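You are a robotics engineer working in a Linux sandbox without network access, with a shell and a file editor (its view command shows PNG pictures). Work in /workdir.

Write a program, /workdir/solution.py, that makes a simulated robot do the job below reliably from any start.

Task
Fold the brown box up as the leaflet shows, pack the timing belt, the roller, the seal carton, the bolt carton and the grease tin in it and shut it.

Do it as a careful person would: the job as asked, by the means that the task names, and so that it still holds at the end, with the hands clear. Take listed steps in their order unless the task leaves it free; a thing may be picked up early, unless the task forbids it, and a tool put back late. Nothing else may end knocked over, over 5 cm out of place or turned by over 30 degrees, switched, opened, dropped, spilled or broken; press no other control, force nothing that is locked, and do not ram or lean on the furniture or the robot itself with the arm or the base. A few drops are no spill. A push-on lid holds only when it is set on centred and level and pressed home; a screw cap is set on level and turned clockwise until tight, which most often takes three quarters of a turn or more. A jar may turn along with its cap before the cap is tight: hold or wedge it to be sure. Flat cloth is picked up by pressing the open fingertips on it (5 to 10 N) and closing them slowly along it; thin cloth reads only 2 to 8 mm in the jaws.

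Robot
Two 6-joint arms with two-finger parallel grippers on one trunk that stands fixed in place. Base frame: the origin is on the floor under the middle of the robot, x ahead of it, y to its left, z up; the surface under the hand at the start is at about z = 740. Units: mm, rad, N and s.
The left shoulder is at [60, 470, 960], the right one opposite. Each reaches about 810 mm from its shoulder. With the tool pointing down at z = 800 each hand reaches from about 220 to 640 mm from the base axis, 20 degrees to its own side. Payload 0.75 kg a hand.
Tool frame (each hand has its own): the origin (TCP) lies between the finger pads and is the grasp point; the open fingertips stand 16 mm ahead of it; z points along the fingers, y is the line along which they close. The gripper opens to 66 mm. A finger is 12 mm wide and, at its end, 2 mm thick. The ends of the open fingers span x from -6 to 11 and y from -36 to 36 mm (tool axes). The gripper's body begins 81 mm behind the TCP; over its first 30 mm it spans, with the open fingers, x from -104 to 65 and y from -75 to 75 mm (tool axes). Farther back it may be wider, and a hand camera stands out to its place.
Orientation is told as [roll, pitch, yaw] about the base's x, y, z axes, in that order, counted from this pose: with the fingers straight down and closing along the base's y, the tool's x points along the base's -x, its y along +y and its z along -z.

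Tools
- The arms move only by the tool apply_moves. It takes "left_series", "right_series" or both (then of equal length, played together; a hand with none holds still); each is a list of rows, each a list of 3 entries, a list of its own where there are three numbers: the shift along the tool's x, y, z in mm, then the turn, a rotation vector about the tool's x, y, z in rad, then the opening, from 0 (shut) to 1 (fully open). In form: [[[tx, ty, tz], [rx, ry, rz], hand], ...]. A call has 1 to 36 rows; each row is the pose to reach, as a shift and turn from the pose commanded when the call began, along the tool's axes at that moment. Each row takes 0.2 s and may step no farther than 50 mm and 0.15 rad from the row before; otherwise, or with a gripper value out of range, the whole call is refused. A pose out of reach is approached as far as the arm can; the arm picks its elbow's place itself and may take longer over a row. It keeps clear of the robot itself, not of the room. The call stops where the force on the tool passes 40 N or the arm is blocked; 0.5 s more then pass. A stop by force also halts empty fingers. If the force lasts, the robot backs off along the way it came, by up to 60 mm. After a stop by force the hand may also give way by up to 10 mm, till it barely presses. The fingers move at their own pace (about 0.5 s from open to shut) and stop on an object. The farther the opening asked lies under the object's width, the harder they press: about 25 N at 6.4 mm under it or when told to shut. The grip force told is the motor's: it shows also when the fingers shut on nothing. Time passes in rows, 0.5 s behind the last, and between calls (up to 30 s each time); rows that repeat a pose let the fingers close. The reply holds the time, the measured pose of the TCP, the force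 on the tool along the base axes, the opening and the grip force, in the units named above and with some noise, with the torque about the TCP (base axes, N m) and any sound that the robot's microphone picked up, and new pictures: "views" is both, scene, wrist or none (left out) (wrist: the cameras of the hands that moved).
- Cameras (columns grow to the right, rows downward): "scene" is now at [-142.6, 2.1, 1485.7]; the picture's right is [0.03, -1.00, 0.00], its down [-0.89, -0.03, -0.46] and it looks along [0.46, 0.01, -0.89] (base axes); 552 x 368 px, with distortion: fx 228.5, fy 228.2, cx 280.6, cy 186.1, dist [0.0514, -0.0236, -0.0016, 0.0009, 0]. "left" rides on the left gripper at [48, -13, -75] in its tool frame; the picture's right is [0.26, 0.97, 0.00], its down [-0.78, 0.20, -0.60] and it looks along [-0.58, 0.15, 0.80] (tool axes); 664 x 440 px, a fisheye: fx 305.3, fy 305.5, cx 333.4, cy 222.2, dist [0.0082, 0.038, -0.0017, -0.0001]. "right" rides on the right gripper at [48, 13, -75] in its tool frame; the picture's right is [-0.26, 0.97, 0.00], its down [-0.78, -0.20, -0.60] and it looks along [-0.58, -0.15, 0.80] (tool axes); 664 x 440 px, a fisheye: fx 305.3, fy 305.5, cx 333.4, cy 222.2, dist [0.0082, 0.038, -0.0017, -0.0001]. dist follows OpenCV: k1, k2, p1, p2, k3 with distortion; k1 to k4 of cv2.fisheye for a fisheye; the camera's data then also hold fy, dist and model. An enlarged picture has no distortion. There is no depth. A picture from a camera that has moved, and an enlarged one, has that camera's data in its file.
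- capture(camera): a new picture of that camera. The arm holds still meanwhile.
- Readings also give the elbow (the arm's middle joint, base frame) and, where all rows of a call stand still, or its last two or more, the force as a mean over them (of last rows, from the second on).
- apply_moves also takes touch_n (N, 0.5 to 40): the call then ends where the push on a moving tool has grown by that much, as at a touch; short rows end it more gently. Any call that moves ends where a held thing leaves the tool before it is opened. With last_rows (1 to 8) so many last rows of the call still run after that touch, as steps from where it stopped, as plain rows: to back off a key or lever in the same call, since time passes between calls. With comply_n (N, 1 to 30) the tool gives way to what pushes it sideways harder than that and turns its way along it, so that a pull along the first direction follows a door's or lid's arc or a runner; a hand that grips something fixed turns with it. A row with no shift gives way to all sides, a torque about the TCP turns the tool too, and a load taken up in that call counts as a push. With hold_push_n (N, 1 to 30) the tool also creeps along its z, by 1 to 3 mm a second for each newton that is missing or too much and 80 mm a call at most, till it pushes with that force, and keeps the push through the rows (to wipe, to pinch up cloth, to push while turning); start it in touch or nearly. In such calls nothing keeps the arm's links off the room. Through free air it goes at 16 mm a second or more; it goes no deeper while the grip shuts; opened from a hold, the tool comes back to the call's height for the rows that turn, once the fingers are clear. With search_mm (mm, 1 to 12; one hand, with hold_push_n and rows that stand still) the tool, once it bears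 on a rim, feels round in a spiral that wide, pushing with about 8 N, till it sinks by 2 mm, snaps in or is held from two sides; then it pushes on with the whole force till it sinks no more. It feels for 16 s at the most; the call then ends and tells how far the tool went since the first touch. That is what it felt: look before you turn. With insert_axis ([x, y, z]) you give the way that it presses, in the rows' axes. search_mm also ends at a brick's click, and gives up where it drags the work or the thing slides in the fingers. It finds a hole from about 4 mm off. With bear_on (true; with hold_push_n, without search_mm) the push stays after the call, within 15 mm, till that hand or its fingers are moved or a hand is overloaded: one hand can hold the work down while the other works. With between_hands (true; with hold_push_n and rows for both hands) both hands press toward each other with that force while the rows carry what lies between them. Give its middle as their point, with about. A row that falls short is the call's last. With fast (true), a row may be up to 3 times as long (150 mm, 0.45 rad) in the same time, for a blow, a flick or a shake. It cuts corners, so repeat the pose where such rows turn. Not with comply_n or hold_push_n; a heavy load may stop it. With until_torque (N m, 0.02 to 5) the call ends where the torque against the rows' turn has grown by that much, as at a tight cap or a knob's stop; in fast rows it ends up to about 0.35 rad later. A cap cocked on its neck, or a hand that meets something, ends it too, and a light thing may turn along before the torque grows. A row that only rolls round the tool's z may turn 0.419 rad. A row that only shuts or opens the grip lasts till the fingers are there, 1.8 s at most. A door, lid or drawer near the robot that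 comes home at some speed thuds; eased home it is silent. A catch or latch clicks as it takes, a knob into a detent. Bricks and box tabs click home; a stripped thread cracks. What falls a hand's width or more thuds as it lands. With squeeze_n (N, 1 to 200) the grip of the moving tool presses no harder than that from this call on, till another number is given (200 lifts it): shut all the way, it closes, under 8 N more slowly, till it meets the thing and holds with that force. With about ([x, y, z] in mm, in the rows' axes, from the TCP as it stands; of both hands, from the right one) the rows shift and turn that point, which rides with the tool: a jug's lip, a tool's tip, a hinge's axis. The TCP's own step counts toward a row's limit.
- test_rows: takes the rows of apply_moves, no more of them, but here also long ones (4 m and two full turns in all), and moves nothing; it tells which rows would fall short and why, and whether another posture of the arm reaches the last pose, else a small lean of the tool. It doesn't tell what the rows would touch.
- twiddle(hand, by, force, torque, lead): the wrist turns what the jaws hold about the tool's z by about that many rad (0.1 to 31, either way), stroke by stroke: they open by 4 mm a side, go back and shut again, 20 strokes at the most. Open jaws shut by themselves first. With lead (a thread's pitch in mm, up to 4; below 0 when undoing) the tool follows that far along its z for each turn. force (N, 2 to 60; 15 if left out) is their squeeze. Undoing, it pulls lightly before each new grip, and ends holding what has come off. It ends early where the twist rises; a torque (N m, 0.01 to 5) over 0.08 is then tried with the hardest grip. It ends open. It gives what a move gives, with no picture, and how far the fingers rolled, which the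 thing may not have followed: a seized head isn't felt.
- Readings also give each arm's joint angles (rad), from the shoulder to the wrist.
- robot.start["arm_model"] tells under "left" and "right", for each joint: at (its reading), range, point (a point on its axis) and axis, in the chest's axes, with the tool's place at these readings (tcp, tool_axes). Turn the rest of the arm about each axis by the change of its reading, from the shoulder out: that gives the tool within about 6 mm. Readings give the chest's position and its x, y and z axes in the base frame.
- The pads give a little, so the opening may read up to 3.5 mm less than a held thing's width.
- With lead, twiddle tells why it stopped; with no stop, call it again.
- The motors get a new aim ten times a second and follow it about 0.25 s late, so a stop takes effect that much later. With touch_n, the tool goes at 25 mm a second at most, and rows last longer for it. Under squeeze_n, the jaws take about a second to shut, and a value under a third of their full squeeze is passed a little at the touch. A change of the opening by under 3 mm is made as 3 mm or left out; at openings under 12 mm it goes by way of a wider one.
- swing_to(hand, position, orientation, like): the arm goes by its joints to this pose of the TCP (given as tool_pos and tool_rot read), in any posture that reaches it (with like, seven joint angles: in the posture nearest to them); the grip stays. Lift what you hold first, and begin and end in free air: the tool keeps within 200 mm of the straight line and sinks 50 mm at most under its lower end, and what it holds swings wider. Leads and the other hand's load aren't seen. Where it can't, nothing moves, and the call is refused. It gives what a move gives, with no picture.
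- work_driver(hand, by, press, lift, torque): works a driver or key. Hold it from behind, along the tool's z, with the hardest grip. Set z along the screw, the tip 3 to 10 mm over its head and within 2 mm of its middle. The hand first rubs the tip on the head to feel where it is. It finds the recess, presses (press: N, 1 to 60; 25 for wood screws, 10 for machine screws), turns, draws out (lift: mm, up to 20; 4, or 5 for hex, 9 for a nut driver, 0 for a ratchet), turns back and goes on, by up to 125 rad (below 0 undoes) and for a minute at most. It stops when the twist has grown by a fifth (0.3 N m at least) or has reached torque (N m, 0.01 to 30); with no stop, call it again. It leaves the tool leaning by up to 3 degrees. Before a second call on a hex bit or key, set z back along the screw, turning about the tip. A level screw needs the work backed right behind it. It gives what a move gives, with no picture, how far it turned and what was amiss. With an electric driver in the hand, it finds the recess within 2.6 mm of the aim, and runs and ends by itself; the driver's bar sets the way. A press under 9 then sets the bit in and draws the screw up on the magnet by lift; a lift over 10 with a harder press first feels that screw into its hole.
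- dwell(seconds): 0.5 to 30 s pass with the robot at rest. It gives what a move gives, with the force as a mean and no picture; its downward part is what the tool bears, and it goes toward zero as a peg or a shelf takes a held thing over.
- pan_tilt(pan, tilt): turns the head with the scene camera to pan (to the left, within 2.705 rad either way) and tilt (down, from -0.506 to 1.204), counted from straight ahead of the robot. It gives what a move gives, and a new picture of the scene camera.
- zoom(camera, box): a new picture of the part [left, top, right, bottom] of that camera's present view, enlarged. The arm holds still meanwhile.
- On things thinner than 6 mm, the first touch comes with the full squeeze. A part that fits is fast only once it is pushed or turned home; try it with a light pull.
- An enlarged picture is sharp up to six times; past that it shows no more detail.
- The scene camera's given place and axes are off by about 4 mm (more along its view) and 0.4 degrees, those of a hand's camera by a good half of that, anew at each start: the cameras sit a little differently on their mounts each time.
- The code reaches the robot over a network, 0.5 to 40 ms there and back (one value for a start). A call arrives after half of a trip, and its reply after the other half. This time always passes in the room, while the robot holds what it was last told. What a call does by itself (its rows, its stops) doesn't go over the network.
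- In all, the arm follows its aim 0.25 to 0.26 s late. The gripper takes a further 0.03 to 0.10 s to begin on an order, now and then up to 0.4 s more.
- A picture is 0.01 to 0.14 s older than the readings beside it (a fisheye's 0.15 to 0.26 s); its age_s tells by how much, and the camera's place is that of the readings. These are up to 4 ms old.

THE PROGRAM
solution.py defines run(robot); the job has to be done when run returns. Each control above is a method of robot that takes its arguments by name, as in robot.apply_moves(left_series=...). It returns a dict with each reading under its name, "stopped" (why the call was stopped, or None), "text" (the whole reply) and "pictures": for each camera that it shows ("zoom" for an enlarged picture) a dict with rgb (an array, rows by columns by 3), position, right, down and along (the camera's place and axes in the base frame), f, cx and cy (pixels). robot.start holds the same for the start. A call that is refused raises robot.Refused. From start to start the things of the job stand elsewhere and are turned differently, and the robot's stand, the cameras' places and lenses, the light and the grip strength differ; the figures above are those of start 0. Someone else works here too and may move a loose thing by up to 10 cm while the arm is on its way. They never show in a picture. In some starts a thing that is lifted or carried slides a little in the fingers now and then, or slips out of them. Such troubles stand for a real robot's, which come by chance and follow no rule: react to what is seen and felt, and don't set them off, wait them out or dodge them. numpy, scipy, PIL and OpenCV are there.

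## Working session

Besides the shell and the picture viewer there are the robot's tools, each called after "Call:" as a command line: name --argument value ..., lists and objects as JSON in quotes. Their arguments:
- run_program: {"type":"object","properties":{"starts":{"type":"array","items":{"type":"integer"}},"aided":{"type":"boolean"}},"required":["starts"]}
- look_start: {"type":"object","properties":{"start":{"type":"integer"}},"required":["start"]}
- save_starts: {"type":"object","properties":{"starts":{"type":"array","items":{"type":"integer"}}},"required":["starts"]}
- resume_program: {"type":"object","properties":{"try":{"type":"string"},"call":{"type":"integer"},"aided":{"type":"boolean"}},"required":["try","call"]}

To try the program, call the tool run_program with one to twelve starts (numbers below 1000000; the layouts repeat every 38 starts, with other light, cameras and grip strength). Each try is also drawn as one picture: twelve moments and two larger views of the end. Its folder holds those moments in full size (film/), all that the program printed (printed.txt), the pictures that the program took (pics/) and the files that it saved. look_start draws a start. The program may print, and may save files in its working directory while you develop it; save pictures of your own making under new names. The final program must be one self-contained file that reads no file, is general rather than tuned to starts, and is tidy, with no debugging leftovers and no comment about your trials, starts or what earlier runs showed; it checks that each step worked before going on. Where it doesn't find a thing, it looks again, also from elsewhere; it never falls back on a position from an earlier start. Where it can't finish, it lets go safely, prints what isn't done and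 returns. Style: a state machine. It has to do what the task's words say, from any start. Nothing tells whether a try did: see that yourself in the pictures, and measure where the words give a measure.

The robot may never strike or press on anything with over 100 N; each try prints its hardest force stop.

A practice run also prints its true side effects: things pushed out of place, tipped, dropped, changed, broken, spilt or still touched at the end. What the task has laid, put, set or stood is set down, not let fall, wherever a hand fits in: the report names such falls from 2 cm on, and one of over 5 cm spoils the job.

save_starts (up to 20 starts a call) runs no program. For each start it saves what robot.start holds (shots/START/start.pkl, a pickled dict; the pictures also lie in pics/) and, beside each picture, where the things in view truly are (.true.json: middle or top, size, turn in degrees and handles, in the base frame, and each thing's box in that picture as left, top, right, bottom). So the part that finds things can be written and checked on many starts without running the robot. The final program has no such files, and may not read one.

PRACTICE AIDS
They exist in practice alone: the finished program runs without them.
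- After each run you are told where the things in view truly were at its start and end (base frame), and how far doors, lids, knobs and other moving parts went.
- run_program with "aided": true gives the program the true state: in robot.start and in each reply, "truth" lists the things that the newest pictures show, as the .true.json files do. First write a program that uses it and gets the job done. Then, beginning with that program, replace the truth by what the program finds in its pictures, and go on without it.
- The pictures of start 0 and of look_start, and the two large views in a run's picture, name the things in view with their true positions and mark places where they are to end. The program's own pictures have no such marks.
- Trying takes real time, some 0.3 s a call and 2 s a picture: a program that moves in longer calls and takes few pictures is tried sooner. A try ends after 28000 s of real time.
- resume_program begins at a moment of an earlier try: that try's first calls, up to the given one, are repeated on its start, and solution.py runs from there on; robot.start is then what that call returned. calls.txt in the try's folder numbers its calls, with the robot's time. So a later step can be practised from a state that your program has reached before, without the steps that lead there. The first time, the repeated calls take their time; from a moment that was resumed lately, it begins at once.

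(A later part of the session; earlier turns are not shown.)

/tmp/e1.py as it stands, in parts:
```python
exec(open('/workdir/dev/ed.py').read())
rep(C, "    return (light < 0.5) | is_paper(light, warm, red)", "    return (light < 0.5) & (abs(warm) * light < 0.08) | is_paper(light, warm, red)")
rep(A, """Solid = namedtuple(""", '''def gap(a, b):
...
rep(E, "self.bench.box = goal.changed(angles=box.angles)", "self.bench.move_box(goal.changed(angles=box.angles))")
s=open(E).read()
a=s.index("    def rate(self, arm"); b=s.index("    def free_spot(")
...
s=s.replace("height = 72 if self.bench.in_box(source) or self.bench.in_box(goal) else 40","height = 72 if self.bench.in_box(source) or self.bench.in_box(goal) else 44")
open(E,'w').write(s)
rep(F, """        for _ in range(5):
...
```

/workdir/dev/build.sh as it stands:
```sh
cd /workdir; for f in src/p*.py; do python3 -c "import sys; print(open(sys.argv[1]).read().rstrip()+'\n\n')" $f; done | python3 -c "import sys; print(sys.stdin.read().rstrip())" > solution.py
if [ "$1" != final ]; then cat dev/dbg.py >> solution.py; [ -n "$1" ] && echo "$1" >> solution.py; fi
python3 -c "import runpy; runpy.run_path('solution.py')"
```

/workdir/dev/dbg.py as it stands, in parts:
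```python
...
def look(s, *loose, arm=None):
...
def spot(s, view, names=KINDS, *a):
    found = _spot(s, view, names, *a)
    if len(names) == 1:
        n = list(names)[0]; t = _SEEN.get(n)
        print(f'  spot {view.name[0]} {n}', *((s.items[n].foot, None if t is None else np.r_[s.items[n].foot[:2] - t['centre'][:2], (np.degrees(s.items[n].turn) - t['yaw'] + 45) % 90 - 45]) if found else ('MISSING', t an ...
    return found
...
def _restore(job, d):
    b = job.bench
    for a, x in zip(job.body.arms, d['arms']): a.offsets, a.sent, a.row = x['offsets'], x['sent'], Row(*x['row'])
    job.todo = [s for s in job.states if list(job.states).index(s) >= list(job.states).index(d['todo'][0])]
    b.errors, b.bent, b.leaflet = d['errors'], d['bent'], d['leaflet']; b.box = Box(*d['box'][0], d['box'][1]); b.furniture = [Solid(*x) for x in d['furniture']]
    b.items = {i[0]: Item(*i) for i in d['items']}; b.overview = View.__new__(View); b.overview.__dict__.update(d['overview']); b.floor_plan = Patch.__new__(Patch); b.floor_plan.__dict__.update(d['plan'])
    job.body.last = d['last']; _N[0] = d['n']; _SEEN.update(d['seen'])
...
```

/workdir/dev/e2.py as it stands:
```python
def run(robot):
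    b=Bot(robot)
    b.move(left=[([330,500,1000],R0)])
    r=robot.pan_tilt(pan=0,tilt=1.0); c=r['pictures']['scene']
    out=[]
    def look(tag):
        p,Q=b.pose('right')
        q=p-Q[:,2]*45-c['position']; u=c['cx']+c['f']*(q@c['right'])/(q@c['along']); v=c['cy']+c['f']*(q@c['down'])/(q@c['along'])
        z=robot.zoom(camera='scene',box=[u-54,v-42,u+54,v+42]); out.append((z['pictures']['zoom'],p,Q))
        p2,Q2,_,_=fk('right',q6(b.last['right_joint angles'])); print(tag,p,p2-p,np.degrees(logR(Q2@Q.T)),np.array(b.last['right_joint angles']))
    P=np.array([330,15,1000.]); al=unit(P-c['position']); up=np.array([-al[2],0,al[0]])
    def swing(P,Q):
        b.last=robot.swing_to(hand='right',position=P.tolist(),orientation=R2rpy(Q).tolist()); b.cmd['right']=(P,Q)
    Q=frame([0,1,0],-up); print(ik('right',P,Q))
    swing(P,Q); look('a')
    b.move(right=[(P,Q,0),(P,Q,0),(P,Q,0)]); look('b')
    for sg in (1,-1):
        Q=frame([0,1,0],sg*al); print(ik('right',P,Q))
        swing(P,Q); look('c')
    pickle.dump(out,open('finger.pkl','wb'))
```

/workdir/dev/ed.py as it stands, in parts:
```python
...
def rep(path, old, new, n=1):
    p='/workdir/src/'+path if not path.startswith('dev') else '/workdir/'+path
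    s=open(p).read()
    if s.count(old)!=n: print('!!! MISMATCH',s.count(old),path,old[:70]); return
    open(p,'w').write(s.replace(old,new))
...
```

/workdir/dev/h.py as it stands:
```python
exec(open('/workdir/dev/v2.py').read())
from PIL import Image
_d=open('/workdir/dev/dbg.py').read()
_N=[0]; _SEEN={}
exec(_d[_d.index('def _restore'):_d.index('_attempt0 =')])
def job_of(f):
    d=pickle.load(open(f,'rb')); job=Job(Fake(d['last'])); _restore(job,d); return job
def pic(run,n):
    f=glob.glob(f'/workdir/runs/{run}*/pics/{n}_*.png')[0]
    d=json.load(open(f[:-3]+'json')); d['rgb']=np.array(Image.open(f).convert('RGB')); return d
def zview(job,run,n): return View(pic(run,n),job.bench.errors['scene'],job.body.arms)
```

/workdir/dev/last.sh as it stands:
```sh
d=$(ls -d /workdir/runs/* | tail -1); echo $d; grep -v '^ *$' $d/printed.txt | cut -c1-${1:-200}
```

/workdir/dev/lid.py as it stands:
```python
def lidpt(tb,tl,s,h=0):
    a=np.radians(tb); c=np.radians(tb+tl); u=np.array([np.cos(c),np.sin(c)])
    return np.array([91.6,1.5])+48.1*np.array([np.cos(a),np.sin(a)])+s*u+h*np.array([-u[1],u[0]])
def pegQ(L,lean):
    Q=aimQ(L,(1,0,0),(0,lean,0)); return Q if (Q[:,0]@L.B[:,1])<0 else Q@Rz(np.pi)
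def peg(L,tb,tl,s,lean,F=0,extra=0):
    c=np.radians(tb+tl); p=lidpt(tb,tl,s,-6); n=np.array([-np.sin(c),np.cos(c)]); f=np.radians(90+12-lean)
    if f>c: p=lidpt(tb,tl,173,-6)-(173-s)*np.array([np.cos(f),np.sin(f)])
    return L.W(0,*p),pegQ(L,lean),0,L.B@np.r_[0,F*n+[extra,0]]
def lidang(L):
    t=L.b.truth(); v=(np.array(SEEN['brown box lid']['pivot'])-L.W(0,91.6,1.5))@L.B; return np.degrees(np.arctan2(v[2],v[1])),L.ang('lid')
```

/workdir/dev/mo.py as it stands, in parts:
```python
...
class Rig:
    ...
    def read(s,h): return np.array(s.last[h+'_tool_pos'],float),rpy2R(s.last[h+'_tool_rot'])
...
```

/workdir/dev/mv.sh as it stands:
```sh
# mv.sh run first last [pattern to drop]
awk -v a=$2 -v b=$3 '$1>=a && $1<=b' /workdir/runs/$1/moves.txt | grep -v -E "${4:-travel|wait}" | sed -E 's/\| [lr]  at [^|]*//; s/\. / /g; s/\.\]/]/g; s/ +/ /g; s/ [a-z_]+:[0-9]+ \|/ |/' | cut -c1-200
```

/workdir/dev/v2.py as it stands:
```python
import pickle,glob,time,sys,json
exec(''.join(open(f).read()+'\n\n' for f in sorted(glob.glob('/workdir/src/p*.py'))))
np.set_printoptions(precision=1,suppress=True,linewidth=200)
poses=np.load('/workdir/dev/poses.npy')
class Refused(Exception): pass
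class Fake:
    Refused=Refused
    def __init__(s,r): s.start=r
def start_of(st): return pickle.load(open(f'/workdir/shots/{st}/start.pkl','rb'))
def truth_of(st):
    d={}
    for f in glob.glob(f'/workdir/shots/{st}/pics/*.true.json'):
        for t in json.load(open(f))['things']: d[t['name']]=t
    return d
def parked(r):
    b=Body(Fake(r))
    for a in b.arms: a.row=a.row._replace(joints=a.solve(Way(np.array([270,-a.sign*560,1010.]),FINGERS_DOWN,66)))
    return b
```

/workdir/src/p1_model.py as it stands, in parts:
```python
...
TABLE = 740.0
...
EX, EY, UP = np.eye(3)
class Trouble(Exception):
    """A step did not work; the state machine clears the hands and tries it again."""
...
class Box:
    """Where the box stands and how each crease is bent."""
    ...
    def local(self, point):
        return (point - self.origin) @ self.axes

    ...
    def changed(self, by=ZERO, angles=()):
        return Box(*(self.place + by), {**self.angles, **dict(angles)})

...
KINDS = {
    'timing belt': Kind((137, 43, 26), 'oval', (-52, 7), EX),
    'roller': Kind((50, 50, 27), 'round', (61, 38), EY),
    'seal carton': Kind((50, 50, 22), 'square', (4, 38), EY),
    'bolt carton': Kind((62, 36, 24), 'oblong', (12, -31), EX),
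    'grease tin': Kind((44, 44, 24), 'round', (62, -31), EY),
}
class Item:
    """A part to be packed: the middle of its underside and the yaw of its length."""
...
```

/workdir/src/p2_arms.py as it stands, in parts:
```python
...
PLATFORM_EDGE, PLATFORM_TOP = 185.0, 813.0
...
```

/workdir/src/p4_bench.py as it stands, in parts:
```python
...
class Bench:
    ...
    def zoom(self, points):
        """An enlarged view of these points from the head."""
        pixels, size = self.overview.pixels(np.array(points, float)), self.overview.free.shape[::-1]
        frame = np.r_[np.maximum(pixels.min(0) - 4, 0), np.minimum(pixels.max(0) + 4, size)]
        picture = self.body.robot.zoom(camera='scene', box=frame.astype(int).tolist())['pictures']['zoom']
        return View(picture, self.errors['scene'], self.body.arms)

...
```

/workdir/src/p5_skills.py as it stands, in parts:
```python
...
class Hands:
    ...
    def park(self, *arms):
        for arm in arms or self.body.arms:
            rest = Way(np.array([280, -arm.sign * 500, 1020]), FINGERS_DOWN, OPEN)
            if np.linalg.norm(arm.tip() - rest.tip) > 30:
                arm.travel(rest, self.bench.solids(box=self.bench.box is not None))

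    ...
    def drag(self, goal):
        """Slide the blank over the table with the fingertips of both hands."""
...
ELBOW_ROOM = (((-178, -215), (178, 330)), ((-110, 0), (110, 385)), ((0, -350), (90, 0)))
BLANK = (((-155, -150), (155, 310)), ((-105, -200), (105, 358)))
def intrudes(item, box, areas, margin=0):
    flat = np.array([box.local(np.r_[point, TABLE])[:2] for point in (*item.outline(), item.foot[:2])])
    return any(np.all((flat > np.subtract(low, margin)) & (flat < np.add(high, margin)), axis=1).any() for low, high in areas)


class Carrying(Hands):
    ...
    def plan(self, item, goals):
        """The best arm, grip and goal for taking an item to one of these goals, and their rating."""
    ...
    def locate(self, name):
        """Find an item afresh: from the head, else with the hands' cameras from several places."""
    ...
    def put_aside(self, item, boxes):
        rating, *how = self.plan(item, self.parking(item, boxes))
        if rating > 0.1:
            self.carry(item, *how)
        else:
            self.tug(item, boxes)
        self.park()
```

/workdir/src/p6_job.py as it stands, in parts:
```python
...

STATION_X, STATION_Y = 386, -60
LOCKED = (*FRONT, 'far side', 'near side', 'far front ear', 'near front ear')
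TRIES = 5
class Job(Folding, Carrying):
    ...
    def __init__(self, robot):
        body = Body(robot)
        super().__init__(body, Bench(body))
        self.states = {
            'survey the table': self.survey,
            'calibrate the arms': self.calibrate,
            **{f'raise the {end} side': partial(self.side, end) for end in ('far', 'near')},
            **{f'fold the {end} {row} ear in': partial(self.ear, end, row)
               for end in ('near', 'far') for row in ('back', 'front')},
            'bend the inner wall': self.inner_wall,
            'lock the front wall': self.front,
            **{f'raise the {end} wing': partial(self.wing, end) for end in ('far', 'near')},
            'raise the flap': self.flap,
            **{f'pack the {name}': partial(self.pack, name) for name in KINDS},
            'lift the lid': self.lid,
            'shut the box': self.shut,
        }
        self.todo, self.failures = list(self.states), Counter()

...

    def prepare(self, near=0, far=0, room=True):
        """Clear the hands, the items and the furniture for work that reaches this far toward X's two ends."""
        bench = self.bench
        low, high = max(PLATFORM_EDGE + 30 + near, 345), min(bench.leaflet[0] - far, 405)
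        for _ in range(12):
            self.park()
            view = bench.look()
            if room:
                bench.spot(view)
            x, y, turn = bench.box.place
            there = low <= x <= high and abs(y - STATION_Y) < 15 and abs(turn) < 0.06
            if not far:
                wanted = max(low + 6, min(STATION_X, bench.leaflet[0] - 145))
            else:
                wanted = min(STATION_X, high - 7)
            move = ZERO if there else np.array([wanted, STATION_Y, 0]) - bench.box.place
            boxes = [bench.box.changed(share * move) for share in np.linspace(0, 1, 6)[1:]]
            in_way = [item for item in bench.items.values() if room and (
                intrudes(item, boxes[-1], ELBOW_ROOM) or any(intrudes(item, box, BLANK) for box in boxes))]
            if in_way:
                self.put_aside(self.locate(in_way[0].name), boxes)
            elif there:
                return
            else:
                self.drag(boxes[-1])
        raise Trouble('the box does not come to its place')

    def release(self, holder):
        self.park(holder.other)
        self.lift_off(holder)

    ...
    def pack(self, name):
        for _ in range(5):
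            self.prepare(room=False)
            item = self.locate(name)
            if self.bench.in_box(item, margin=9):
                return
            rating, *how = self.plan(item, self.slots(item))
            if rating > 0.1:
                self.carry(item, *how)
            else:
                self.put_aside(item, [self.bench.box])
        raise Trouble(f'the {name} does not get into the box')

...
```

```bash
cd /workdir; sh dev/last.sh 170
```

```text
/workdir/runs/080_start13
restored /workdir/runs/078_start13/st_1226.5_385.pkl 1226.5
== pack the timing belt @call 670 t=1227
  look0[673] s q=0.99 at [392.1 -53.7   0.6] err [4.3 5.5 0.8] nbe=88/74
  spot s timing belt [ 579.8 -469.2  740. ] [ 8.8  6.8 -0.3]
final wt=90 flap=55 nw=88
Traceback (most recent call last):
  File "solution.py", line 2008, in run
    try: job.run()
         ~~~~~~~^^
  File "solution.py", line 1674, in run
    state = self.recover() if state == 'recover' else self.attempt(state)
                                                      ~~~~~~~~~~~~^^^^^^^
  File "solution.py", line 2001, in _attempt
    return _attempt0(s, state)
  File "solution.py", line 1679, in attempt
    self.states[state]()
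    ~~~~~~~~~~~~~~~~~~^^
  File "solution.py", line 1860, in pack
    if self.bench.in_box(item, margin=9):
       ~~~~~~~~~~~~~~~~~^^^^^^^^^^^^^^^^
TypeError: Bench.in_box() got an unexpected keyword argument 'margin'
```

```bash
cd /workdir; cat dev/ed.py; python3 - <<'EOF'
t=open('/tmp/e1.py').read()
t="exec(open('/workdir/dev/ed.py').read())\n"+t[t.index("s=open(E).read()"):].replace("open(E)","open('src/'+E)").replace("open(E,'w')","open('src/'+E,'w')")
open('/tmp/e2.py','w').write(t)
EOF
python3 /tmp/e2.py && sh dev/build.sh "STOP_AT='lift the lid'; MAX_FAIL=3" && echo built
```

```text
import sys
def rep(path, old, new, n=1):
    p='/workdir/src/'+path if not path.startswith('dev') else '/workdir/'+path
    s=open(p).read()
    if s.count(old)!=n: print('!!! MISMATCH',s.count(old),path,old[:70]); return
    open(p,'w').write(s.replace(old,new))
A,B,C,D,E,F='p1_model.py','p2_arms.py','p3_vision.py','p4_bench.py','p5_skills.py','p6_job.py'
built
```

Call:
resume_program --try "078_start13" --call 669 --aided true

```text
start 13: the program ran to its end; ended at 1541 s after 216 calls; force stops 0; side effects: none; picture: runs/081_start13/film.png
truly, at the start (base frame, mm): brown box middle [442.0, -35.0, 741.0], turned 11.0 degrees; timing belt middle [571.0, -476.0, 753.0], turned 46.0 degrees; brown box inside top [442.0, -34.0, 743.0], turned 11.0 degrees; roller middle [442.0, -368.0, 753.0], turned -108.0 degrees; seal carton middle [327.0, 390.0, 751.0], turned -64.0 degrees; bolt carton middle [462.0, 466.0, 752.0], turned 13.0 degrees; grease tin middle [612.0, 274.0, 752.0], turned -44.0 degrees; brown box left lid wing middle [284.0, 167.0, 741.0], turned to 0.0 degrees (shut 90.0, open 0.0); brown box lid middle [398.0, 187.0,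 741.0], turned to 0.0 degrees (shut 90.0, open 0.0); brown box left back ear middle [296.0, 53.0, 741.0], turned to 0.0 degrees (shut 90.0, open 0.0); brown box back wall middle [419.0, 78.0, 741.0], turned to -0.0 degrees (shut 90.0, open 0.0); brown box left side middle [319.0, -60.0, 741.0], turned to 0.0 degrees (shut 90.0, open 0.0); brown box lid flap middle [377.0, 291.0, 741.0], turned to 0.0 degrees (shut 90.0, open 0.0); brown box left front ear middle [342.0, -175.0, 741.0], turned to -0.0 degrees (shut 90.0, open 0.0); brown box right lid wing middle [511.0, 212.0, 741.0], turned to 0.0 degrees (shut 90.0, open 0.0); brown box right back ear middle [543.0, 102.0, 741.0], turned to 0.0 degrees (shut 90.0, open 0.0)
truly, at the end (base frame, mm): brown box middle [388.0, -58.0, 741.0], turned 0.0 degrees; timing belt middle [336.0, -51.0, 756.0], turned 89.0 degrees; brown box inside top [388.0, -57.0, 743.0], turned 0.0 degrees; roller middle [452.0, -21.0, 756.0], turned 74.0 degrees; seal carton middle [393.0, -23.0, 754.0], turned 90.0 degrees; bolt carton middle [400.0, -92.0, 755.0], turned 90.0 degrees; grease tin middle [399.0, 425.0, 752.0], turned 46.0 degrees; vice jaw middle [233.0, -780.0, 950.0], slid to -0.0 (shut 0.0, open 80.0); vice screw bar middle [158.0, -780.0, 926.0], turned to -0.0 degrees (shut 0.0, open 200.0); brown box lid flap middle [388.0, 266.0, 758.0], turned to 54.6 degrees (shut 90.0, open 0.0); scrap tray middle [475.0, 710.0, 753.0], turned -90.0 degrees; brown box left lid wing middle [291.0, 171.0, 760.0], turned to 88.3 degrees (shut 90.0, open 0.0); brown box wall top middle [388.0, -147.0, 790.0], turned to 89.5 degrees (shut 90.0, open 0.0)
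truly, parts that move: brown box left lid wing turns from 90 (shut) to 0 (open) degrees: 0 at the start, 0 to 88.3 on the way, 88.3 at the end; brown box lid turns from 90 (shut) to 0 (open) degrees: 0 at the start, -0.1 to 0 on the way, -0 at the end; brown box left back ear turns from 90 (shut) to 0 (open) degrees: 0 at the start, 0 to 73.9 on the way, 73.9 at the end; brown box back wall turns from 90 (shut) to 0 (open) degrees: -0 at the start, -0 to -0 on the way, 0 at the end; brown box left side turns from 90 (shut) to 0 (open) degrees: 0 at the start, 0 to 89.9 on the way, 89.9 at the end; brown box lid flap turns from 90 (shut) to 0 (open) degrees: 0 at the start, 0 to 54.6 on the way, 54.6 at the end; brown box left front ear turns from 90 (shut) to 0 (open) degrees: -0 at the start, -0 to -0 on the way, -0 at the end; brown box right lid wing turns from 90 (shut) to 0 (open) degrees: 0 at the start, 0 to 86.8 on the way, 86.7 at the end
```

```bash
cd /workdir; sh dev/last.sh 170
```

```text
/workdir/runs/081_start13
restored /workdir/runs/078_start13/st_1226.5_385.pkl 1226.5
== pack the timing belt @call 670 t=1227
  look0[673] s q=0.99 at [392.1 -53.7   0.6] err [4.3 5.5 0.8] nbe=88/74
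  spot s timing belt [ 579.8 -469.2  740. ] [ 8.8  6.8 -0.3]
  plan[674] ('timing belt', 1.0, 'right', (90, 0), array([340. , -47.3, 743. ]))
  spot r timing belt [ 579.2 -471.1  740. ] [ 8.2  4.9 -0.3]
   NOTE[682] stopped in row 3 (right hand): the held thing left the tool shift:496 carry:1592 pack:1877
Failed to pack the timing belt: a part slipped out of the fingers.
== pack the timing belt @call 686 t=1256
  look1[687] s q=0.99 at [392.1 -53.6   0.6] err [3.9 4.6 0.6] nbe=88/74
  spot s timing belt [ 578.2 -466.6  740. ] [ 9.2  6.4 -0.3]
  plan[688] ('timing belt', 1.0, 'right', (90, 0), array([340. , -47.2, 743. ]))
  spot r timing belt [ 577.3 -468.3  740. ] [8.3 4.7 0.9]
  look2[706] s q=0.99 at [392.1 -53.6   0.6] err [3.9 4.6 0.6] nbe=88/74
  spot s timing belt [339.2 -47.7 743. ] [3.2 3.3 1. ]
== pack the roller @call 708 t=1285
  look3[709] s q=0.99 at [392.1 -53.6   0.6] err [3.9 4.6 0.6] nbe=88/74
  spot s roller [ 415.1 -459.9  740. ] [ 7.1  5.1 17. ]
  plan[710] ('roller', np.float64(0.75), 'right', (90, 30), array([452.7, -15. , 743. ]))
  spot r roller [ 417.2 -460.7  740. ] [ 9.2  4.3 17. ]
  look4[728] s q=0.99 at [392.1 -53.6   0.6] err [3.9 4.6 0.6] nbe=88/74
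  spot s roller [454.7 -15.5 743. ] [ 2.7  5.5 16. ]
== pack the seal carton @call 730 t=1318
  look5[731] s q=0.99 at [392.1 -53.6   0.6] err [3.9 4.6 0.6] nbe=88/74
  spot s seal carton [326.2 394.4 740. ] [-0.8  4.4  0.3]
  plan[732] ('seal carton', np.float64(0.73), 'left', (90, 30), array([395.7, -15.5, 743. ]))
  spot l seal carton [327.4 394.3 740. ] [0.4 4.3 0.3]
  look6[750] s q=0.99 at [392.1 -53.6   0.6] err [3.9 4.6 0.6] nbe=88/74
  spot s seal carton [398.2 -18.4 743. ] [5.2 4.6 2.3]
== pack the bolt carton @call 752 t=1352
  look7[753] s q=0.99 at [392.1 -53.6   0.6] err [3.9 4.6 0.6] nbe=88/74
  spot s bolt carton [461.  471.8 740. ] [-1.   5.8  1.3]
  plan[754] ('bolt carton', np.float64(0.52), 'left', (90, 40), array([404.4, -84.5, 743. ]))
  spot l bolt carton MISSING ([486.0, 548.0, 752.0], 0)
Failed to pack the bolt carton: the bolt carton is not where it was.
== pack the bolt carton @call 759 t=1365
  look8[760] s q=0.99 at [392.1 -53.6   0.6] err [3.9 4.6 0.6] nbe=88/74
  spot s bolt carton [483.8 554.1 740. ] [-2.2  6.1  2.3]
  plan[761] ('bolt carton', np.float64(0.43), 'left', (90, 30), array([404.4, -84.5, 743. ]))
  spot l bolt carton [484.2 553.5 740. ] [-1.8  5.5  0.9]
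  look9[780] s q=0.99 at [392.1 -53.6   0.6] err [3.9 4.6 0.6] nbe=88/74
  spot s bolt carton [404.8 -87.2 743. ] [4.8 4.8 0. ]
== pack the grease tin @call 782 t=1401
  look10[783] s q=0.99 at [392.1 -53.6   0.6] err [3.9 4.6 0.6] nbe=88/74
  spot s grease tin [612.1 281.3 740. ] [ 0.1  7.3 44. ]
  plan[784] ('grease tin', 0, None, None, None)
  plan[784] ('grease tin', np.float64(0.89), 'left', (90, -20), array([480., 390., 740.]))
  spot l grease tin [612.7 281.4 740. ] [ 0.7  7.4 44. ]
  look11[800] s q=0.99 at [392.1 -53.6   0.6] err [3.9 4.6 0.6] nbe=88/74
  spot s grease tin [477.1 389.5 740. ] [-0.9  5.5 44. ]
  plan[801] ('grease tin', 0, None, None, None)
  plan[801] ('grease tin', np.float64(0.99), 'left', (90, 0), array([420., 410., 740.]))
  spot l grease tin [478.2 389.7 740. ] [ 0.2  5.7 44. ]
  look12[817] s q=0.99 at [392.1 -53.6   0.6] err [3.9 4.6 0.6] nbe=88/74
  spot s grease tin [418.5 408.7 740. ] [-1.5  4.7 44. ]
  plan[818] ('grease tin', 0, None, None, None)
  plan[818] ('grease tin', np.float64(0.99), 'left', (90, 0), array([400., 430., 740.]))
  spot l grease tin [420.8 409.3 740. ] [ 0.8  5.3 44. ]
  look13[834] s q=0.99 at [392.1 -53.6   0.6] err [3.9 4.6 0.6] nbe=88/74
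  spot s grease tin [396.3 429.  740. ] [-2.7  4.  44. ]
  plan[835] ('grease tin', 0, None, None, None)
  plan[835] ('grease tin', np.float64(1.0), 'left', (90, 0), array([400., 430., 740.]))
  spot l grease tin [398.6 429.8 740. ] [-0.4  4.8 44. ]
  look14[851] s q=0.99 at [392.1 -53.6   0.6] err [3.9 4.6 0.6] nbe=88/74
  spot s grease tin [396.3 428.7 740. ] [ -1.7   3.7 -45. ]
  plan[852] ('grease tin', 0, None, None, None)
  plan[852] ('grease tin', np.float64(1.0), 'left', (90, 0), array([400., 430., 740.]))
  spot l grease tin [397.8 429.2 740. ] [ -0.2   4.2 -45. ]
  look15[868] s q=0.99 at [392.1 -53.6   0.6] err [3.9 4.6 0.6] nbe=88/74
  spot s grease tin [398.5 428.9 740. ] [ -2.5   3.9 -45. ]
  plan[869] ('grease tin', 0, None, None, None)
  plan[869] ('grease tin', np.float64(1.0), 'left', (90, 0), array([400., 430., 740.]))
  spot l grease tin [400.4 429.7 740. ] [ -0.6   4.7 -45. ]
Failed to pack the grease tin: the grease tin does not get into the box.
== pack the grease tin @call 885 t=1541
Not done: pack the grease tin, lift the lid, shut the box.
final wt=90 flap=55 nw=88
```

```bash
cd /workdir; cat > /tmp/t1.py <<'EOF'
exec(open('/workdir/dev/v2.py').read())
import os
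for st in sorted(map(int,os.listdir('shots'))):
    t=truth_of(st)
    print(st, *[ (n[:4], [int(v) for v in t[n].get('centre',t[n].get('middle'))[:2]]) if n in t else None for n in ['brown box',*KINDS]])
EOF
python3 /tmp/t1.py | tr -d "(')," | cut -c1-150
```

```text
0 brow [386 -140] timi [377 -413] roll [679 -340] seal [429 380] bolt [488 258] grea [315 238]
1 brow [422 -105] timi [437 -501] roll [279 -335] seal [477 392] bolt [693 340] grea [298 277]
2 brow [449 -161] timi [586 -441] roll [352 -389] seal [553 197] bolt [350 249] grea [645 351]
3 brow [471 -46] timi [647 -276] roll [495 -353] seal [696 361] bolt [570 406] grea [358 323]
4 brow [346 -86] timi [657 -327] roll [399 -413] seal [380 447] bolt [367 325] grea [564 351]
5 brow [308 -122] timi [408 -385] roll [512 -302] seal [299 355] bolt [604 267] grea [457 260]
6 brow [462 -27] timi [616 -286] roll [327 -289] seal [423 463] bolt [667 389] grea [524 447]
7 brow [349 -81] timi [383 -401] roll [521 -365] seal [497 331] bolt [639 281] grea [379 334]
8 brow [440 -31] timi [650 -291] roll [338 -337] seal [572 373] bolt [411 435] grea [702 471]
9 brow [424 -45] timi [679 -362] roll [486 -381] seal [325 376] bolt [467 343] grea [560 255]
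10 brow [361 -129] timi [648 -448] roll [395 -496] seal [543 185] bolt [401 295] grea [700 180]
11 brow [477 -79] timi [700 -286] roll [428 -304] seal [526 370] bolt [550 467] grea [599 281]
12 brow [454 13] timi [588 -365] roll [377 -352] seal [323 458] bolt [749 354] grea [671 402]
13 brow [442 -35] timi [571 -476] roll [442 -368] seal [327 390] bolt [462 466] grea [612 274]
14 brow [396 -116] timi [501 -496] roll [660 -323] seal [349 329] bolt [726 268] grea [540 298]
15 brow [411 -88] timi [704 -333] roll [508 -453] seal [339 365] bolt [516 348] grea [727 370]
16 brow [501 -34] timi [623 -364] roll [378 -267] seal [372 463] bolt [488 397] grea [567 499]
17 brow [475 -14] timi [567 -311] roll [438 -391] seal [588 481] bolt [431 410] grea [657 404]
18 brow [348 -158] timi [462 -467] roll [298 -490] seal [575 200] bolt [366 359] grea [480 279]
19 brow [328 -68] timi [494 -430] roll [358 -466] seal [400 382] bolt [617 185] grea [496 230]
20 brow [301 -110] timi [615 -427] roll [379 -412] seal [325 339] bolt [471 265] grea [699 256]
21 brow [429 -123] timi [637 -443] roll [296 -400] seal [421 302] bolt [514 274] grea [715 287]
22 brow [482 -4] timi [644 -331] roll [364 -315] seal [511 508] bolt [445 362] grea [611 397]
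23 brow [440 3] timi [516 -339] roll [605 -318] seal [320 528] bolt [766 384] grea [666 448]
24 brow [309 -85] timi [425 -370] roll [393 -485] seal [313 342] bolt [484 385] grea [623 253]
25 brow [374 -213] timi [560 -484] roll [357 -438] seal [600 130] bolt [432 269] grea [294 265]
```

```bash
cd /workdir; cat > /tmp/e1.py <<'EOF'
exec(open('/workdir/dev/ed.py').read())
rep(A, "'round', (61, 38), EY", "'round', (63, -29), EY")
rep(A, "(12, -31), EX", "(3, -31), EX")
rep(A, "(62, -31), EY", "(62, 38), EY")
EOF
python3 /tmp/e1.py; cat > /tmp/t1.py <<'EOF'
exec(open('/workdir/dev/h.py').read())
job=job_of('runs/081_start13/st_1227.2_385.pkl'); b=job.bench
for x,y in ((350,-60),(386,-60),(405,-75),(350,-20),(386,-20),(405,-35),(386,0)):
    b.box=Box(x,y,0,b.box.angles); b.items={}
    out=[]
    for n in KINDS:
        it=Item(n,(400,-430 if n in('timing belt','roller') else 430,TABLE),0.3); b.items[n]=it
        g=job.slot(it); t=time.time(); r=job.plan(it,job.either_way(g)); out.append((n[:4],b.box.local(g.foot)[:2].round().tolist(),round(float(r[0]),2),r[2] and r[2].lean)); b.items[n]=g
    print(x,y,*out)
EOF
python3 /tmp/t1.py | tr -d "(',"
```

```text
350 -60 timi [-52.0 7.0] 1.0 0) roll [63.0 -29.0] 1.0 0) seal [4.0 38.0] 0.0 None) bolt [3.0 -31.0] 0.0 None) grea [62.0 38.0] 0.0 None)
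386 -60 timi [-52.0 7.0] 1.0 0) roll [63.0 -29.0] 1.0 0) seal [4.0 38.0] 0.0 None) bolt [3.0 -31.0] 0.0 None) grea [62.0 38.0] 0.0 None)
405 -75 timi [-52.0 7.0] 1.0 0) roll [63.0 -29.0] 0.96 0) seal [4.0 38.0] 0.0 None) bolt [3.0 -31.0] 0.0 None) grea [62.0 38.0] 0.0 None)
350 -20 timi [-52.0 7.0] 1.0 0) roll [63.0 -29.0] 0.95 10) seal [4.0 38.0] 0.0 None) bolt [3.0 -31.0] 0.0 None) grea [62.0 38.0] 0.0 None)
386 -20 timi [-52.0 7.0] 1.0 0) roll [63.0 -29.0] 0.9 20) seal [4.0 38.0] 0.0 None) bolt [3.0 -31.0] 0.0 None) grea [62.0 38.0] 0.0 None)
405 -35 timi [-52.0 7.0] 1.0 0) roll [63.0 -29.0] 0.9 20) seal [4.0 38.0] 0.0 None) bolt [3.0 -31.0] 0.0 None) grea [62.0 38.0] 0.0 None)
386 0 timi [-52.0 7.0] 0.95 10) roll [63.0 -29.0] 0.85 30) seal [4.0 38.0] 0.0 None) bolt [3.0 -31.0] 0.0 None) grea [62.0 38.0] 0.0 None)
```

```bash
cd /workdir; sed -i "s#^for x,y in#for a in job.body.arms: a.row=a.row._replace(joints=a.solve(Way(np.array([280,-a.sign*500,1020.]),FINGERS_DOWN,66)))\nfor x,y in#" /tmp/t1.py; python3 /tmp/t1.py | tr -d "(',"
```

```text
350 -60 timi [-52.0 7.0] 1.0 0) roll [63.0 -29.0] 1.0 0) seal [4.0 38.0] 0.85 -20) bolt [3.0 -31.0] 0.75 40) grea [62.0 38.0] 0.6 30)
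386 -60 timi [-52.0 7.0] 1.0 0) roll [63.0 -29.0] 1.0 0) seal [4.0 38.0] 0.7 30) bolt [3.0 -31.0] 0.55 40) grea [62.0 38.0] 0.39 30)
405 -75 timi [-52.0 7.0] 1.0 0) roll [63.0 -29.0] 0.96 0) seal [4.0 38.0] 0.45 30) bolt [3.0 -31.0] 0.29 40) grea [62.0 38.0] 0.08 -40)
350 -20 timi [-52.0 7.0] 1.0 0) roll [63.0 -29.0] 0.95 10) seal [4.0 38.0] 1.0 0) bolt [3.0 -31.0] 0.9 20) grea [62.0 38.0] 0.9 20)
386 -20 timi [-52.0 7.0] 1.0 0) roll [63.0 -29.0] 0.9 20) seal [4.0 38.0] 0.95 10) bolt [3.0 -31.0] 0.82 30) grea [62.0 38.0] 0.79 30)
405 -35 timi [-52.0 7.0] 1.0 0) roll [63.0 -29.0] 0.9 20) seal [4.0 38.0] 0.85 30) bolt [3.0 -31.0] 0.62 40) grea [62.0 38.0] 0.54 30)
386 0 timi [-52.0 7.0] 0.95 10) roll [63.0 -29.0] 0.85 30) seal [4.0 38.0] 1.0 0) bolt [3.0 -31.0] 0.87 20) grea [62.0 38.0] 0.9 20)
```

```bash
cd /workdir; cat > /tmp/e1.py <<'EOF'
exec(open('/workdir/dev/ed.py').read())
s=open('src/'+F).read()
a=s.index("    def prepare(self"); b=s.index("    def release(self")
s=s[:a]+'''    def bring(self, goal, low, high, areas=()):
        """Drag the box to `goal` unless it stands between `low` and `high`; clear its way and these areas of items."""
        bench = self.bench
        for _ in range(12):
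            self.park()
            bench.spot(bench.look())
            place = bench.box.place
            there = np.all((place >= low) & (place <= high))
            boxes = [bench.box.changed(share * (goal - place) * (not there)) for share in np.linspace(0.2, 1, 5)]
            in_way = [item for item in bench.items.values() if intrudes(item, boxes[-1], areas)
                      or not there and any(intrudes(item, box, BLANK) for box in boxes)]
            if in_way:
                self.put_aside(self.locate(in_way[0].name), boxes)
            elif there:
                return
            else:
                self.drag(boxes[-1])
        raise Trouble('the box does not come to its place')

    def prepare(self, near=0, far=0):
        """Make room for folding work that reaches this far from the box's middle toward and away from the robot."""
        foot = self.bench.leaflet[0]
        low, high = max(PLATFORM_EDGE + 30 + near, 345), min(foot - far, 405)
        x = min(386, high - 7) if far else max(low + 6, min(386, foot - 145))
        self.bring((x, -60, 0), (low, -75, -0.06), (high, -45, 0.06), ELBOW_ROOM)

'''+s[b:]
s=s.replace("STATION_X, STATION_Y = 386, -60\n","")
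s=s.replace("""            **{f'pack the {name}'""","""            'slide the box between the hands': partial(self.bring, (370, -15, 0), (350, -35, -0.07), (390, 5, 0.07)),
            **{f'pack the {name}'""")
s=s.replace("""            self.prepare(room=False)
            item =""","""            self.park()
            bench.look()
            item =""")
s=s.replace("""        self.prepare(room=False)
        self.peer""","""        self.park()
        self.bench.look()
        self.peer""")
open('src/'+F,'w').write(s)
rep('dev/dbg.py', "    job.todo = [s for s in job.states if list(job.states).index(s) >= list(job.states).index(d['todo'][0])]", "    job.todo = [s for s in job.states if list(job.states).index(s) >= list(job.states).index(globals().get('FROM') or d['todo'][0])]")
EOF
python3 /tmp/e1.py && sh dev/build.sh "FROM='slide the box between the hands'; MAX_FAIL=3" && echo built; grep -n "room=" src/*.py
```

```text
built
src/p2_arms.py:158:    def ease(self, ways, solids, finger=0, room=20):
src/p6_job.py:75:                if len(ways) < 10 and arm.ease([way], solids, room=40) > 0.8:
```

Call:
resume_program --try "078_start13" --call 669 --aided true

```text
start 13: the program ran to its end; ended at 1520 s after 165 calls; force stops 0; side effects: none; picture: runs/082_start13/film.png
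truly, at the start (base frame, mm): brown box middle [442.0, -35.0, 741.0], turned 11.0 degrees; timing belt middle [571.0, -476.0, 753.0], turned 46.0 degrees; brown box inside top [442.0, -34.0, 743.0], turned 11.0 degrees; roller middle [442.0, -368.0, 753.0], turned -108.0 degrees; seal carton middle [327.0, 390.0, 751.0], turned -64.0 degrees; bolt carton middle [462.0, 466.0, 752.0], turned 13.0 degrees; grease tin middle [612.0, 274.0, 752.0], turned -44.0 degrees; brown box left lid wing middle [284.0, 167.0, 741.0], turned to 0.0 degrees (shut 90.0, open 0.0); brown box lid middle [398.0, 187.0, 741.0], turned to 0.0 degrees (shut 90.0, open 0.0); brown box left back ear middle [296.0, 53.0, 741.0], turned to 0.0 degrees (shut 90.0, open 0.0); brown box back wall middle [419.0, 78.0, 741.0], turned to -0.0 degrees (shut 90.0, open 0.0); brown box left side middle [319.0, -60.0, 741.0], turned to 0.0 degrees (shut 90.0, open 0.0); brown box lid flap middle [377.0, 291.0, 741.0], turned to 0.0 degrees (shut 90.0, open 0.0); brown box left front ear middle [342.0, -175.0, 741.0], turned to -0.0 degrees (shut 90.0, open 0.0); brown box right lid wing middle [511.0, 212.0, 741.0], turned to 0.0 degrees (shut 90.0, open 0.0); brown box right back ear middle [543.0, 102.0, 741.0], turned to 0.0 degrees (shut 90.0, open 0.0)
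truly, at the end (base frame, mm): brown box middle [367.0, -42.0, 741.0], turned -3.0 degrees; timing belt middle [312.0, -33.0, 756.0], turned 86.0 degrees; brown box inside top [367.0, -41.0, 743.0], turned -3.0 degrees; roller middle [430.0, -75.0, 756.0], turned 41.0 degrees; seal carton middle [373.0, -6.0, 754.0], turned 87.0 degrees; bolt carton middle [366.0, -73.0, 755.0], turned 87.0 degrees; grease tin middle [431.0, -9.0, 755.0], turned -15.0 degrees; vice jaw middle [233.0, -780.0, 950.0], slid to -0.0 (shut 0.0, open 80.0); vice screw bar middle [158.0, -780.0, 926.0], turned to -0.0 degrees (shut 0.0, open 200.0); brown box lid flap middle [385.0, 281.0, 757.0], turned to 53.1 degrees (shut 90.0, open 0.0); scrap tray middle [475.0, 710.0, 753.0], turned -90.0 degrees; brown box left lid wing middle [282.0, 192.0, 760.0], turned to 88.4 degrees (shut 90.0, open 0.0); brown box lid middle [379.0, 183.0, 741.0], turned to -0.0 degrees (shut 90.0, open 0.0)
truly, parts that move: brown box left lid wing turns from 90 (shut) to 0 (open) degrees: 0 at the start, 0 to 89.3 on the way, 88.4 at the end; brown box lid turns from 90 (shut) to 0 (open) degrees: 0 at the start, -0.1 to 12.2 on the way, -0 at the end; brown box left back ear turns from 90 (shut) to 0 (open) degrees: 0 at the start, 0 to 74.8 on the way, 74.8 at the end; brown box back wall turns from 90 (shut) to 0 (open) degrees: -0 at the start, -0 to 12.7 on the way, 0 at the end; brown box left side turns from 90 (shut) to 0 (open) degrees: 0 at the start, 0 to 89.9 on the way, 89.1 at the end; brown box lid flap turns from 90 (shut) to 0 (open) degrees: 0 at the start, 0 to 54.6 on the way, 53.1 at the end; brown box left front ear turns from 90 (shut) to 0 (open) degrees: -0 at the start, -0 to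 -0 on the way, -0 at the end; brown box right lid wing turns from 90 (shut) to 0 (open) degrees: 0 at the start, 0 to 86.8 on the way, 86.7 at the end
```

```bash
cd /workdir; sh dev/last.sh 170
```

```text
/workdir/runs/082_start13
restored /workdir/runs/078_start13/st_1226.5_385.pkl 1226.5
== slide the box between the hands @call 670 t=1227
  look0[673] s q=0.99 at [392.1 -53.7   0.6] err [4.3 5.5 0.8] nbe=88/74
  drag[682] [370. -15.   0.]
  look1[685] s q=0.99 at [373.7 -14.   -1.6] err [3.3 4.8 0.6] nbe=88/74
== pack the timing belt @call 686 t=1267
  look2[687] s q=0.99 at [373.6 -14.1  -1.7] err [3.2 4.7 0.6] nbe=88/74
  spot s timing belt [ 579.7 -469.3  740. ] [ 8.7  6.7 -0.3]
  plan[688] ('timing belt', 1.0, 'right', (90, 0), array([321.8,  -5.6, 743. ]))
  spot r timing belt [ 580.  -470.7  740. ] [9.  5.3 0.3]
  look3[706] s q=0.99 at [373.6 -14.1  -1.6] err [3.2 4.7 0.6] nbe=88/74
  spot s timing belt [321.   -6.8 743. ] [4.  3.2 0.3]
== pack the roller @call 708 t=1298
  look4[709] s q=0.99 at [373.6 -14.1  -1.6] err [3.2 4.7 0.6] nbe=88/74
  spot s roller [ 415.1 -459.9  740. ] [ 7.1  5.1 17. ]
  plan[710] ('roller', np.float64(0.92), 'right', (120, 10), array([435.7, -44.9, 743. ]))
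  spot r roller [ 416.7 -460.4  740. ] [ 8.7  4.6 17. ]
  look5[728] s q=0.99 at [373.7 -14.1  -1.6] err [3.3 4.7 0.6] nbe=88/74
  spot s roller [436.6 -44.3 743. ] [  2.6   4.7 -42. ]
== pack the seal carton @call 730 t=1330
  look6[731] s q=0.99 at [373.6 -14.1  -1.6] err [3.2 4.7 0.6] nbe=88/74
  spot s seal carton [326.2 394.4 740. ] [-0.8  4.4  0.3]
  plan[732] ('seal carton', np.float64(0.95), 'left', (90, 0), array([378.7,  23.8, 743. ]))
  spot l seal carton [327.9 394.2 740. ] [ 0.9  4.2 -0. ]
  look7[750] s q=0.99 at [373.7 -14.1  -1.6] err [3.3 4.7 0.6] nbe=88/74
  spot s seal carton [378.9  23.1 743. ] [3.9 4.1 1.4]
== pack the bolt carton @call 752 t=1364
  look8[753] s q=0.99 at [373.6 -14.1  -1.6] err [3.2 4.7 0.6] nbe=88/74
  spot s bolt carton [461.  471.9 740. ] [-1.   5.9  1.9]
  plan[754] ('bolt carton', 0.85, 'left', (90, 30), array([375.8, -45.2, 743. ]))
  spot l bolt carton [461.7 471.4 740. ] [-0.3  5.4  0.1]
  look9[772] s q=0.99 at [373.1 -14.   -1.7] err [3.5 4.6 0.6] nbe=88/74
  spot s bolt carton [373.5 -44.8 743. ] [3.5 4.2 2. ]
== pack the grease tin @call 774 t=1398
  look10[775] s q=0.99 at [373.1 -14.   -1.7] err [3.5 4.6 0.6] nbe=88/74
  spot s grease tin [612.  281.2 740. ] [ 0.   7.2 44. ]
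  plan[776] ('grease tin', np.float64(0.87), 'left', (210, 20), array([436.2,  22.1, 743. ]))
  spot l grease tin MISSING ([636.0, 356.0, 752.0], 0)
Failed to pack the grease tin: the grease tin is not where it was.
== pack the grease tin @call 781 t=1414
  look11[782] s q=0.99 at [373.1 -14.   -1.7] err [3.5 4.6 0.6] nbe=88/74
  spot s grease tin [635.4 363.5 740. ] [-0.6  7.5 42. ]
  plan[783] ('grease tin', np.float64(0.87), 'left', (240, 20), array([436.2,  22.1, 743. ]))
  spot l grease tin [635.6 363.7 740. ] [-0.4  7.7 42. ]
  look12[802] s q=0.99 at [373.1 -14.   -1.7] err [3.5 4.6 0.6] nbe=88/74
  spot s grease tin [435.6  21.8 743. ] [ 2.6  4.8 14. ]
== lift the lid @call 804 t=1460
  look13[805] s q=0.99 at [373.1 -14.   -1.7] err [3.5 4.6 0.6] nbe=88/74
  look14[808] l q=0.99 at [373.2 -14.   -1.7] err [3.6 4.6 0.6] nbe=88/74 nw=92/88
  lift_lid[816] w=26.3 flap=54 fs=90 fbe=77 fwg=87 ns=89 nbe=74 nw=88
  look15[818] s q=0.97 at [371.7 -26.6  -2.2] err [3.3 2.  0.4] bw=1/0 l=-1/-0 nbe=88/74
Failed to lift the lid: the lid does not stay up.
== lift the lid @call 819 t=1490
  look16[820] s q=0.99 at [371.7 -26.5  -2.2] err [3.3 2.1 0.4] nbe=88/74
  look17[823] l q=0.99 at [371.8 -26.5  -2.2] err [3.4 2.1 0.3] nbe=88/74 nw=92/88
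  lift_lid[831] w=26.3 flap=53 fs=90 fbe=77 fwg=87 ns=89 nbe=75 nw=88
  look18[833] s q=0.97 at [370.5 -37.8  -2.5] err [ 2.9 -0.2  0.2] bw=1/0 l=-1/-0 nbe=88/75
Failed to lift the lid: the lid does not stay up.
== lift the lid @call 834 t=1520
Not done: lift the lid, shut the box.
final flap=53 nw=88
```

```bash
cd /workdir; sh dev/mv.sh 082_start13 808 816 | cut -c1-130; grep -n "def lift" -A32 dev/lid.py | head -80
```

```text
810 approach:1103 lift_lid:1380 | l* at [284 253 22] err [ 1.1 -0.9 2.7] push [0 0 0] F [ 1 -1 1] w 26.0/26 g 0 # flap=54 fs=90 fb
811 settle:521 lift_lid:1381 | l* at [284 253 22] err [ 0.1 0.1 -0.2] push [-0 -0 -3] F [0 0 2] w 26.0/26 g 0 # flap=54 fs=90 fbe=
812 lift_lid:1382 | l* at [284 253 22] err [-0.3 0.6 -0.6] push [0 0 0] F [-0 -0 0] w 2.2/0 g 13 # flap=54 fs=90 fbe=76 fwg=87 ns=
813 lift_lid:1383 | l* at [280 129 160] err [ 2 1.9 -0.3] push [0 0 1] F [-2 5 -1] w 2.4/0 g 13 # bw=12 l=11 flap=54 fs=90 fbe=76 
815 lift_lid:1385 | l* at [283 216 106] err [ 0.8 -2.9 1.6] push [0 0 0] F [ 3 -4 -3] w 2.2/0 g 13 # bw=12 l=10 flap=54 fs=90 fbe=
816 lift_off:1108 lift_lid:1386 | l* at [284 213 200] err [1 0.6 0.9] push [0 0 0] F [ 0 -0 -2] w 26.3/26 g 0 # flap=54 fs=90 fbe=
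```

```bash
cd /workdir; ls -t dev; cat dev/lid.py | cut -c1-220
```

```text
dbg.py
h.py
ed.py
mv.sh
c1.py
v2.py
o.png
build.sh
b4.py
b3.py
b2.py
v1.py
b1.py
a17.py
e41.py
a15.py
e40.py
e39.py
e38.py
e37.py
e36.py
e35.py
pack.py
a16.py
e34.py
e33.py
e32.py
lid.py
e30.py
fold.py
mo.py
kin.py
e31.py
e29.py
e28.py
e27.py
zm.py
e26.py
e25.py
e24.py
e23.py
e22.py
e21.py
e20.py
e19.py
e18.py
e17.py
mk.sh
e16.py
e15.py
e14.py
e13.py
a14.py
a13.py
a12.py
cal_obs.pkl
a11.py
a10.py
poses.npy
a9.py
a8.py
cam.py
a7.py
e12.py
e11.py
e10.py
e9.py
e8.py
e7.py
a6.py
lib0.py
e6.py
e3.py
base.py
a5.py
e5.py
e4.py
last.sh
e2.py
mont.py
e1.py
def lidpt(tb,tl,s,h=0):
    a=np.radians(tb); c=np.radians(tb+tl); u=np.array([np.cos(c),np.sin(c)])
    return np.array([91.6,1.5])+48.1*np.array([np.cos(a),np.sin(a)])+s*u+h*np.array([-u[1],u[0]])
def pegQ(L,lean):
    Q=aimQ(L,(1,0,0),(0,lean,0)); return Q if (Q[:,0]@L.B[:,1])<0 else Q@Rz(np.pi)
def peg(L,tb,tl,s,lean,F=0,extra=0):
    c=np.radians(tb+tl); p=lidpt(tb,tl,s,-6); n=np.array([-np.sin(c),np.cos(c)]); f=np.radians(90+12-lean)
    if f>c: p=lidpt(tb,tl,173,-6)-(173-s)*np.array([np.cos(f),np.sin(f)])
    return L.W(0,*p),pegQ(L,lean),0,L.B@np.r_[0,F*n+[extra,0]]
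def lidang(L):
    t=L.b.truth(); v=(np.array(SEEN['brown box lid']['pivot'])-L.W(0,91.6,1.5))@L.B; return np.degrees(np.arctan2(v[2],v[1])),L.ang('lid')
```

```bash
cd /workdir; grep -l -E "peg\(|lidpt" dev/e*.py; cat dev/e39.py | cut -c1-240 | head -40; echo ----; cat dev/e32.py | cut -c1-240 | head -30
```

```text
dev/e32.py
dev/e33.py
dev/e34.py
dev/e36.py
dev/e37.py
dev/e38.py
dev/e39.py
dev/e40.py
exec(open('/workdir/dev/lid.py').read())
def run(robot):
    L=Lab(robot); b=L.b; W=L.W; L.locate(); h='left'
    def sh(t): print(t,np.round(lidang(L)),np.array(b.last[h+'_ft_force']),np.array(b.last['right_ft_force']),(b.tip('right')-L.o)@L.B,angs(b))
    def go(*S): b.go(h,*[peg(L,*e) for e in S],step=15); sh(S[-1])
    Q=aimQ(L,(1,0,0),(0,-50,0)); Q=Q if Q[2,0]<0 else Q@Rz(np.pi)
    def fl(tl,ph,r=32,off=4,F=0):
        a=np.radians(90+tl+ph); u=np.array([np.cos(a),np.sin(a)]); n=np.array([u[1],-u[0]]); return W(0,*(lidpt(90,tl,173)+r*u+off*n)),Q,0,f+L.B@np.r_[0,-F*n]
    f=Z3; t=fl(70,54,off=16)[0]
    b.play(right=b.jplan('right',t-Q[:,2]*50,Q,0)); b.go('right',(t,Q,0,Z3)); b.settle('right',t); f=b.push['right']; sh('near')
    for ph in (60,75,90,102): b.go('right',fl(70,ph,F=2),step=4); sh(ph)
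    b.play(left=b.plan(h,[peg(L,90,80,120,30,2)+(5,)]),right=b.plan('right',[fl(80,98,r=18,F=3)+(5,)])); sh('in')
    b.go('right',(W(0,-120,90),Q,0,Z3)); sh('away')
    go((90,85,130,30,2)); go((90,90,140,30,3)); go((90,91,150,30,6))
    b.wait(h,2); print('clock',b.last['clock'])
    t=b.tip(h); Q=pegQ(L,30)
    for z in (10,30,60,100): b.go(h,(t+UP*z,Q,0,Z3)); b.wait(h,1); sh(z)
    for k in range(3): b.wait(h,7); sh(k)
    print(' '*2000)
----
def lidpt(tb,tl,s,h=0):
    a=np.radians(tb); c=np.radians(tb+tl); u=np.array([np.cos(c),np.sin(c)])
    return np.array([91.6,1.5])+48.1*np.array([np.cos(a),np.sin(a)])+s*u+h*np.array([-u[1],u[0]])
def pegQ(L,lean):
    Q=aimQ(L,(1,0,0),(0,lean,0)); return Q if (Q[:,0]@L.B[:,1])<0 else Q@Rz(np.pi)
def peg(L,tb,tl,s,lean,F=0,extra=0):
    c=np.radians(tb+tl); p=lidpt(tb,tl,s,-6); n=np.array([-np.sin(c),np.cos(c)]); f=np.radians(90+12-lean)
    if f>c: p=lidpt(tb,tl,173,-6)-(173-s)*np.array([np.cos(f),np.sin(f)])
    return L.W(0,*p),pegQ(L,lean),0,L.B@np.r_[0,F*n+[extra,0]]
def lidang(L):
    t=L.b.truth(); v=(np.array(SEEN['brown box lid']['pivot'])-L.W(0,91.6,1.5))@L.B; return np.degrees(np.arctan2(v[2],v[1])),L.ang('lid')
def run(robot):
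    L=Lab(robot); b=L.b; W=L.W; L.locate(); h='left'
    tb,tl=lidang(L); print(tb,tl); t,Q,w,F=peg(L,tb,tl,152,50)
    L.hop(h,t+L.B@[0,40,0],Q,0,z=150)
    def go(*S): b.go(h,*[peg(L,*e) for e in S],step=15); print(S[-1],np.round(lidang(L)),np.array(b.last[h+'_ft_force']),angs(b))
    go((tb,tl,152,50),(22,16,150,50,1),(34,26,150,50,1)); go((44,32,150,50,1),(56,40,140,50,1)); go((62,34,100,50,2),(70,28,70,50,2),(76,24,50,50,3)); go((90,32,50,45,4))
    print('clock',b.last['clock'])
    print(' '*2000)
```

```bash
cd /workdir; cat > solution.py <<'EOF'
def run(robot):
    r=robot.zoom(camera='scene', box=[150,120,370,280])
    for t in r['truth']:
        if 'brown' in t['name'] or t['name'] in ('roller',): print({k:v for k,v in t.items() if k in('name','centre','now','tilt','pivot','mass')})
    print(' '*2500)
EOF
```

```text
(no output)
```

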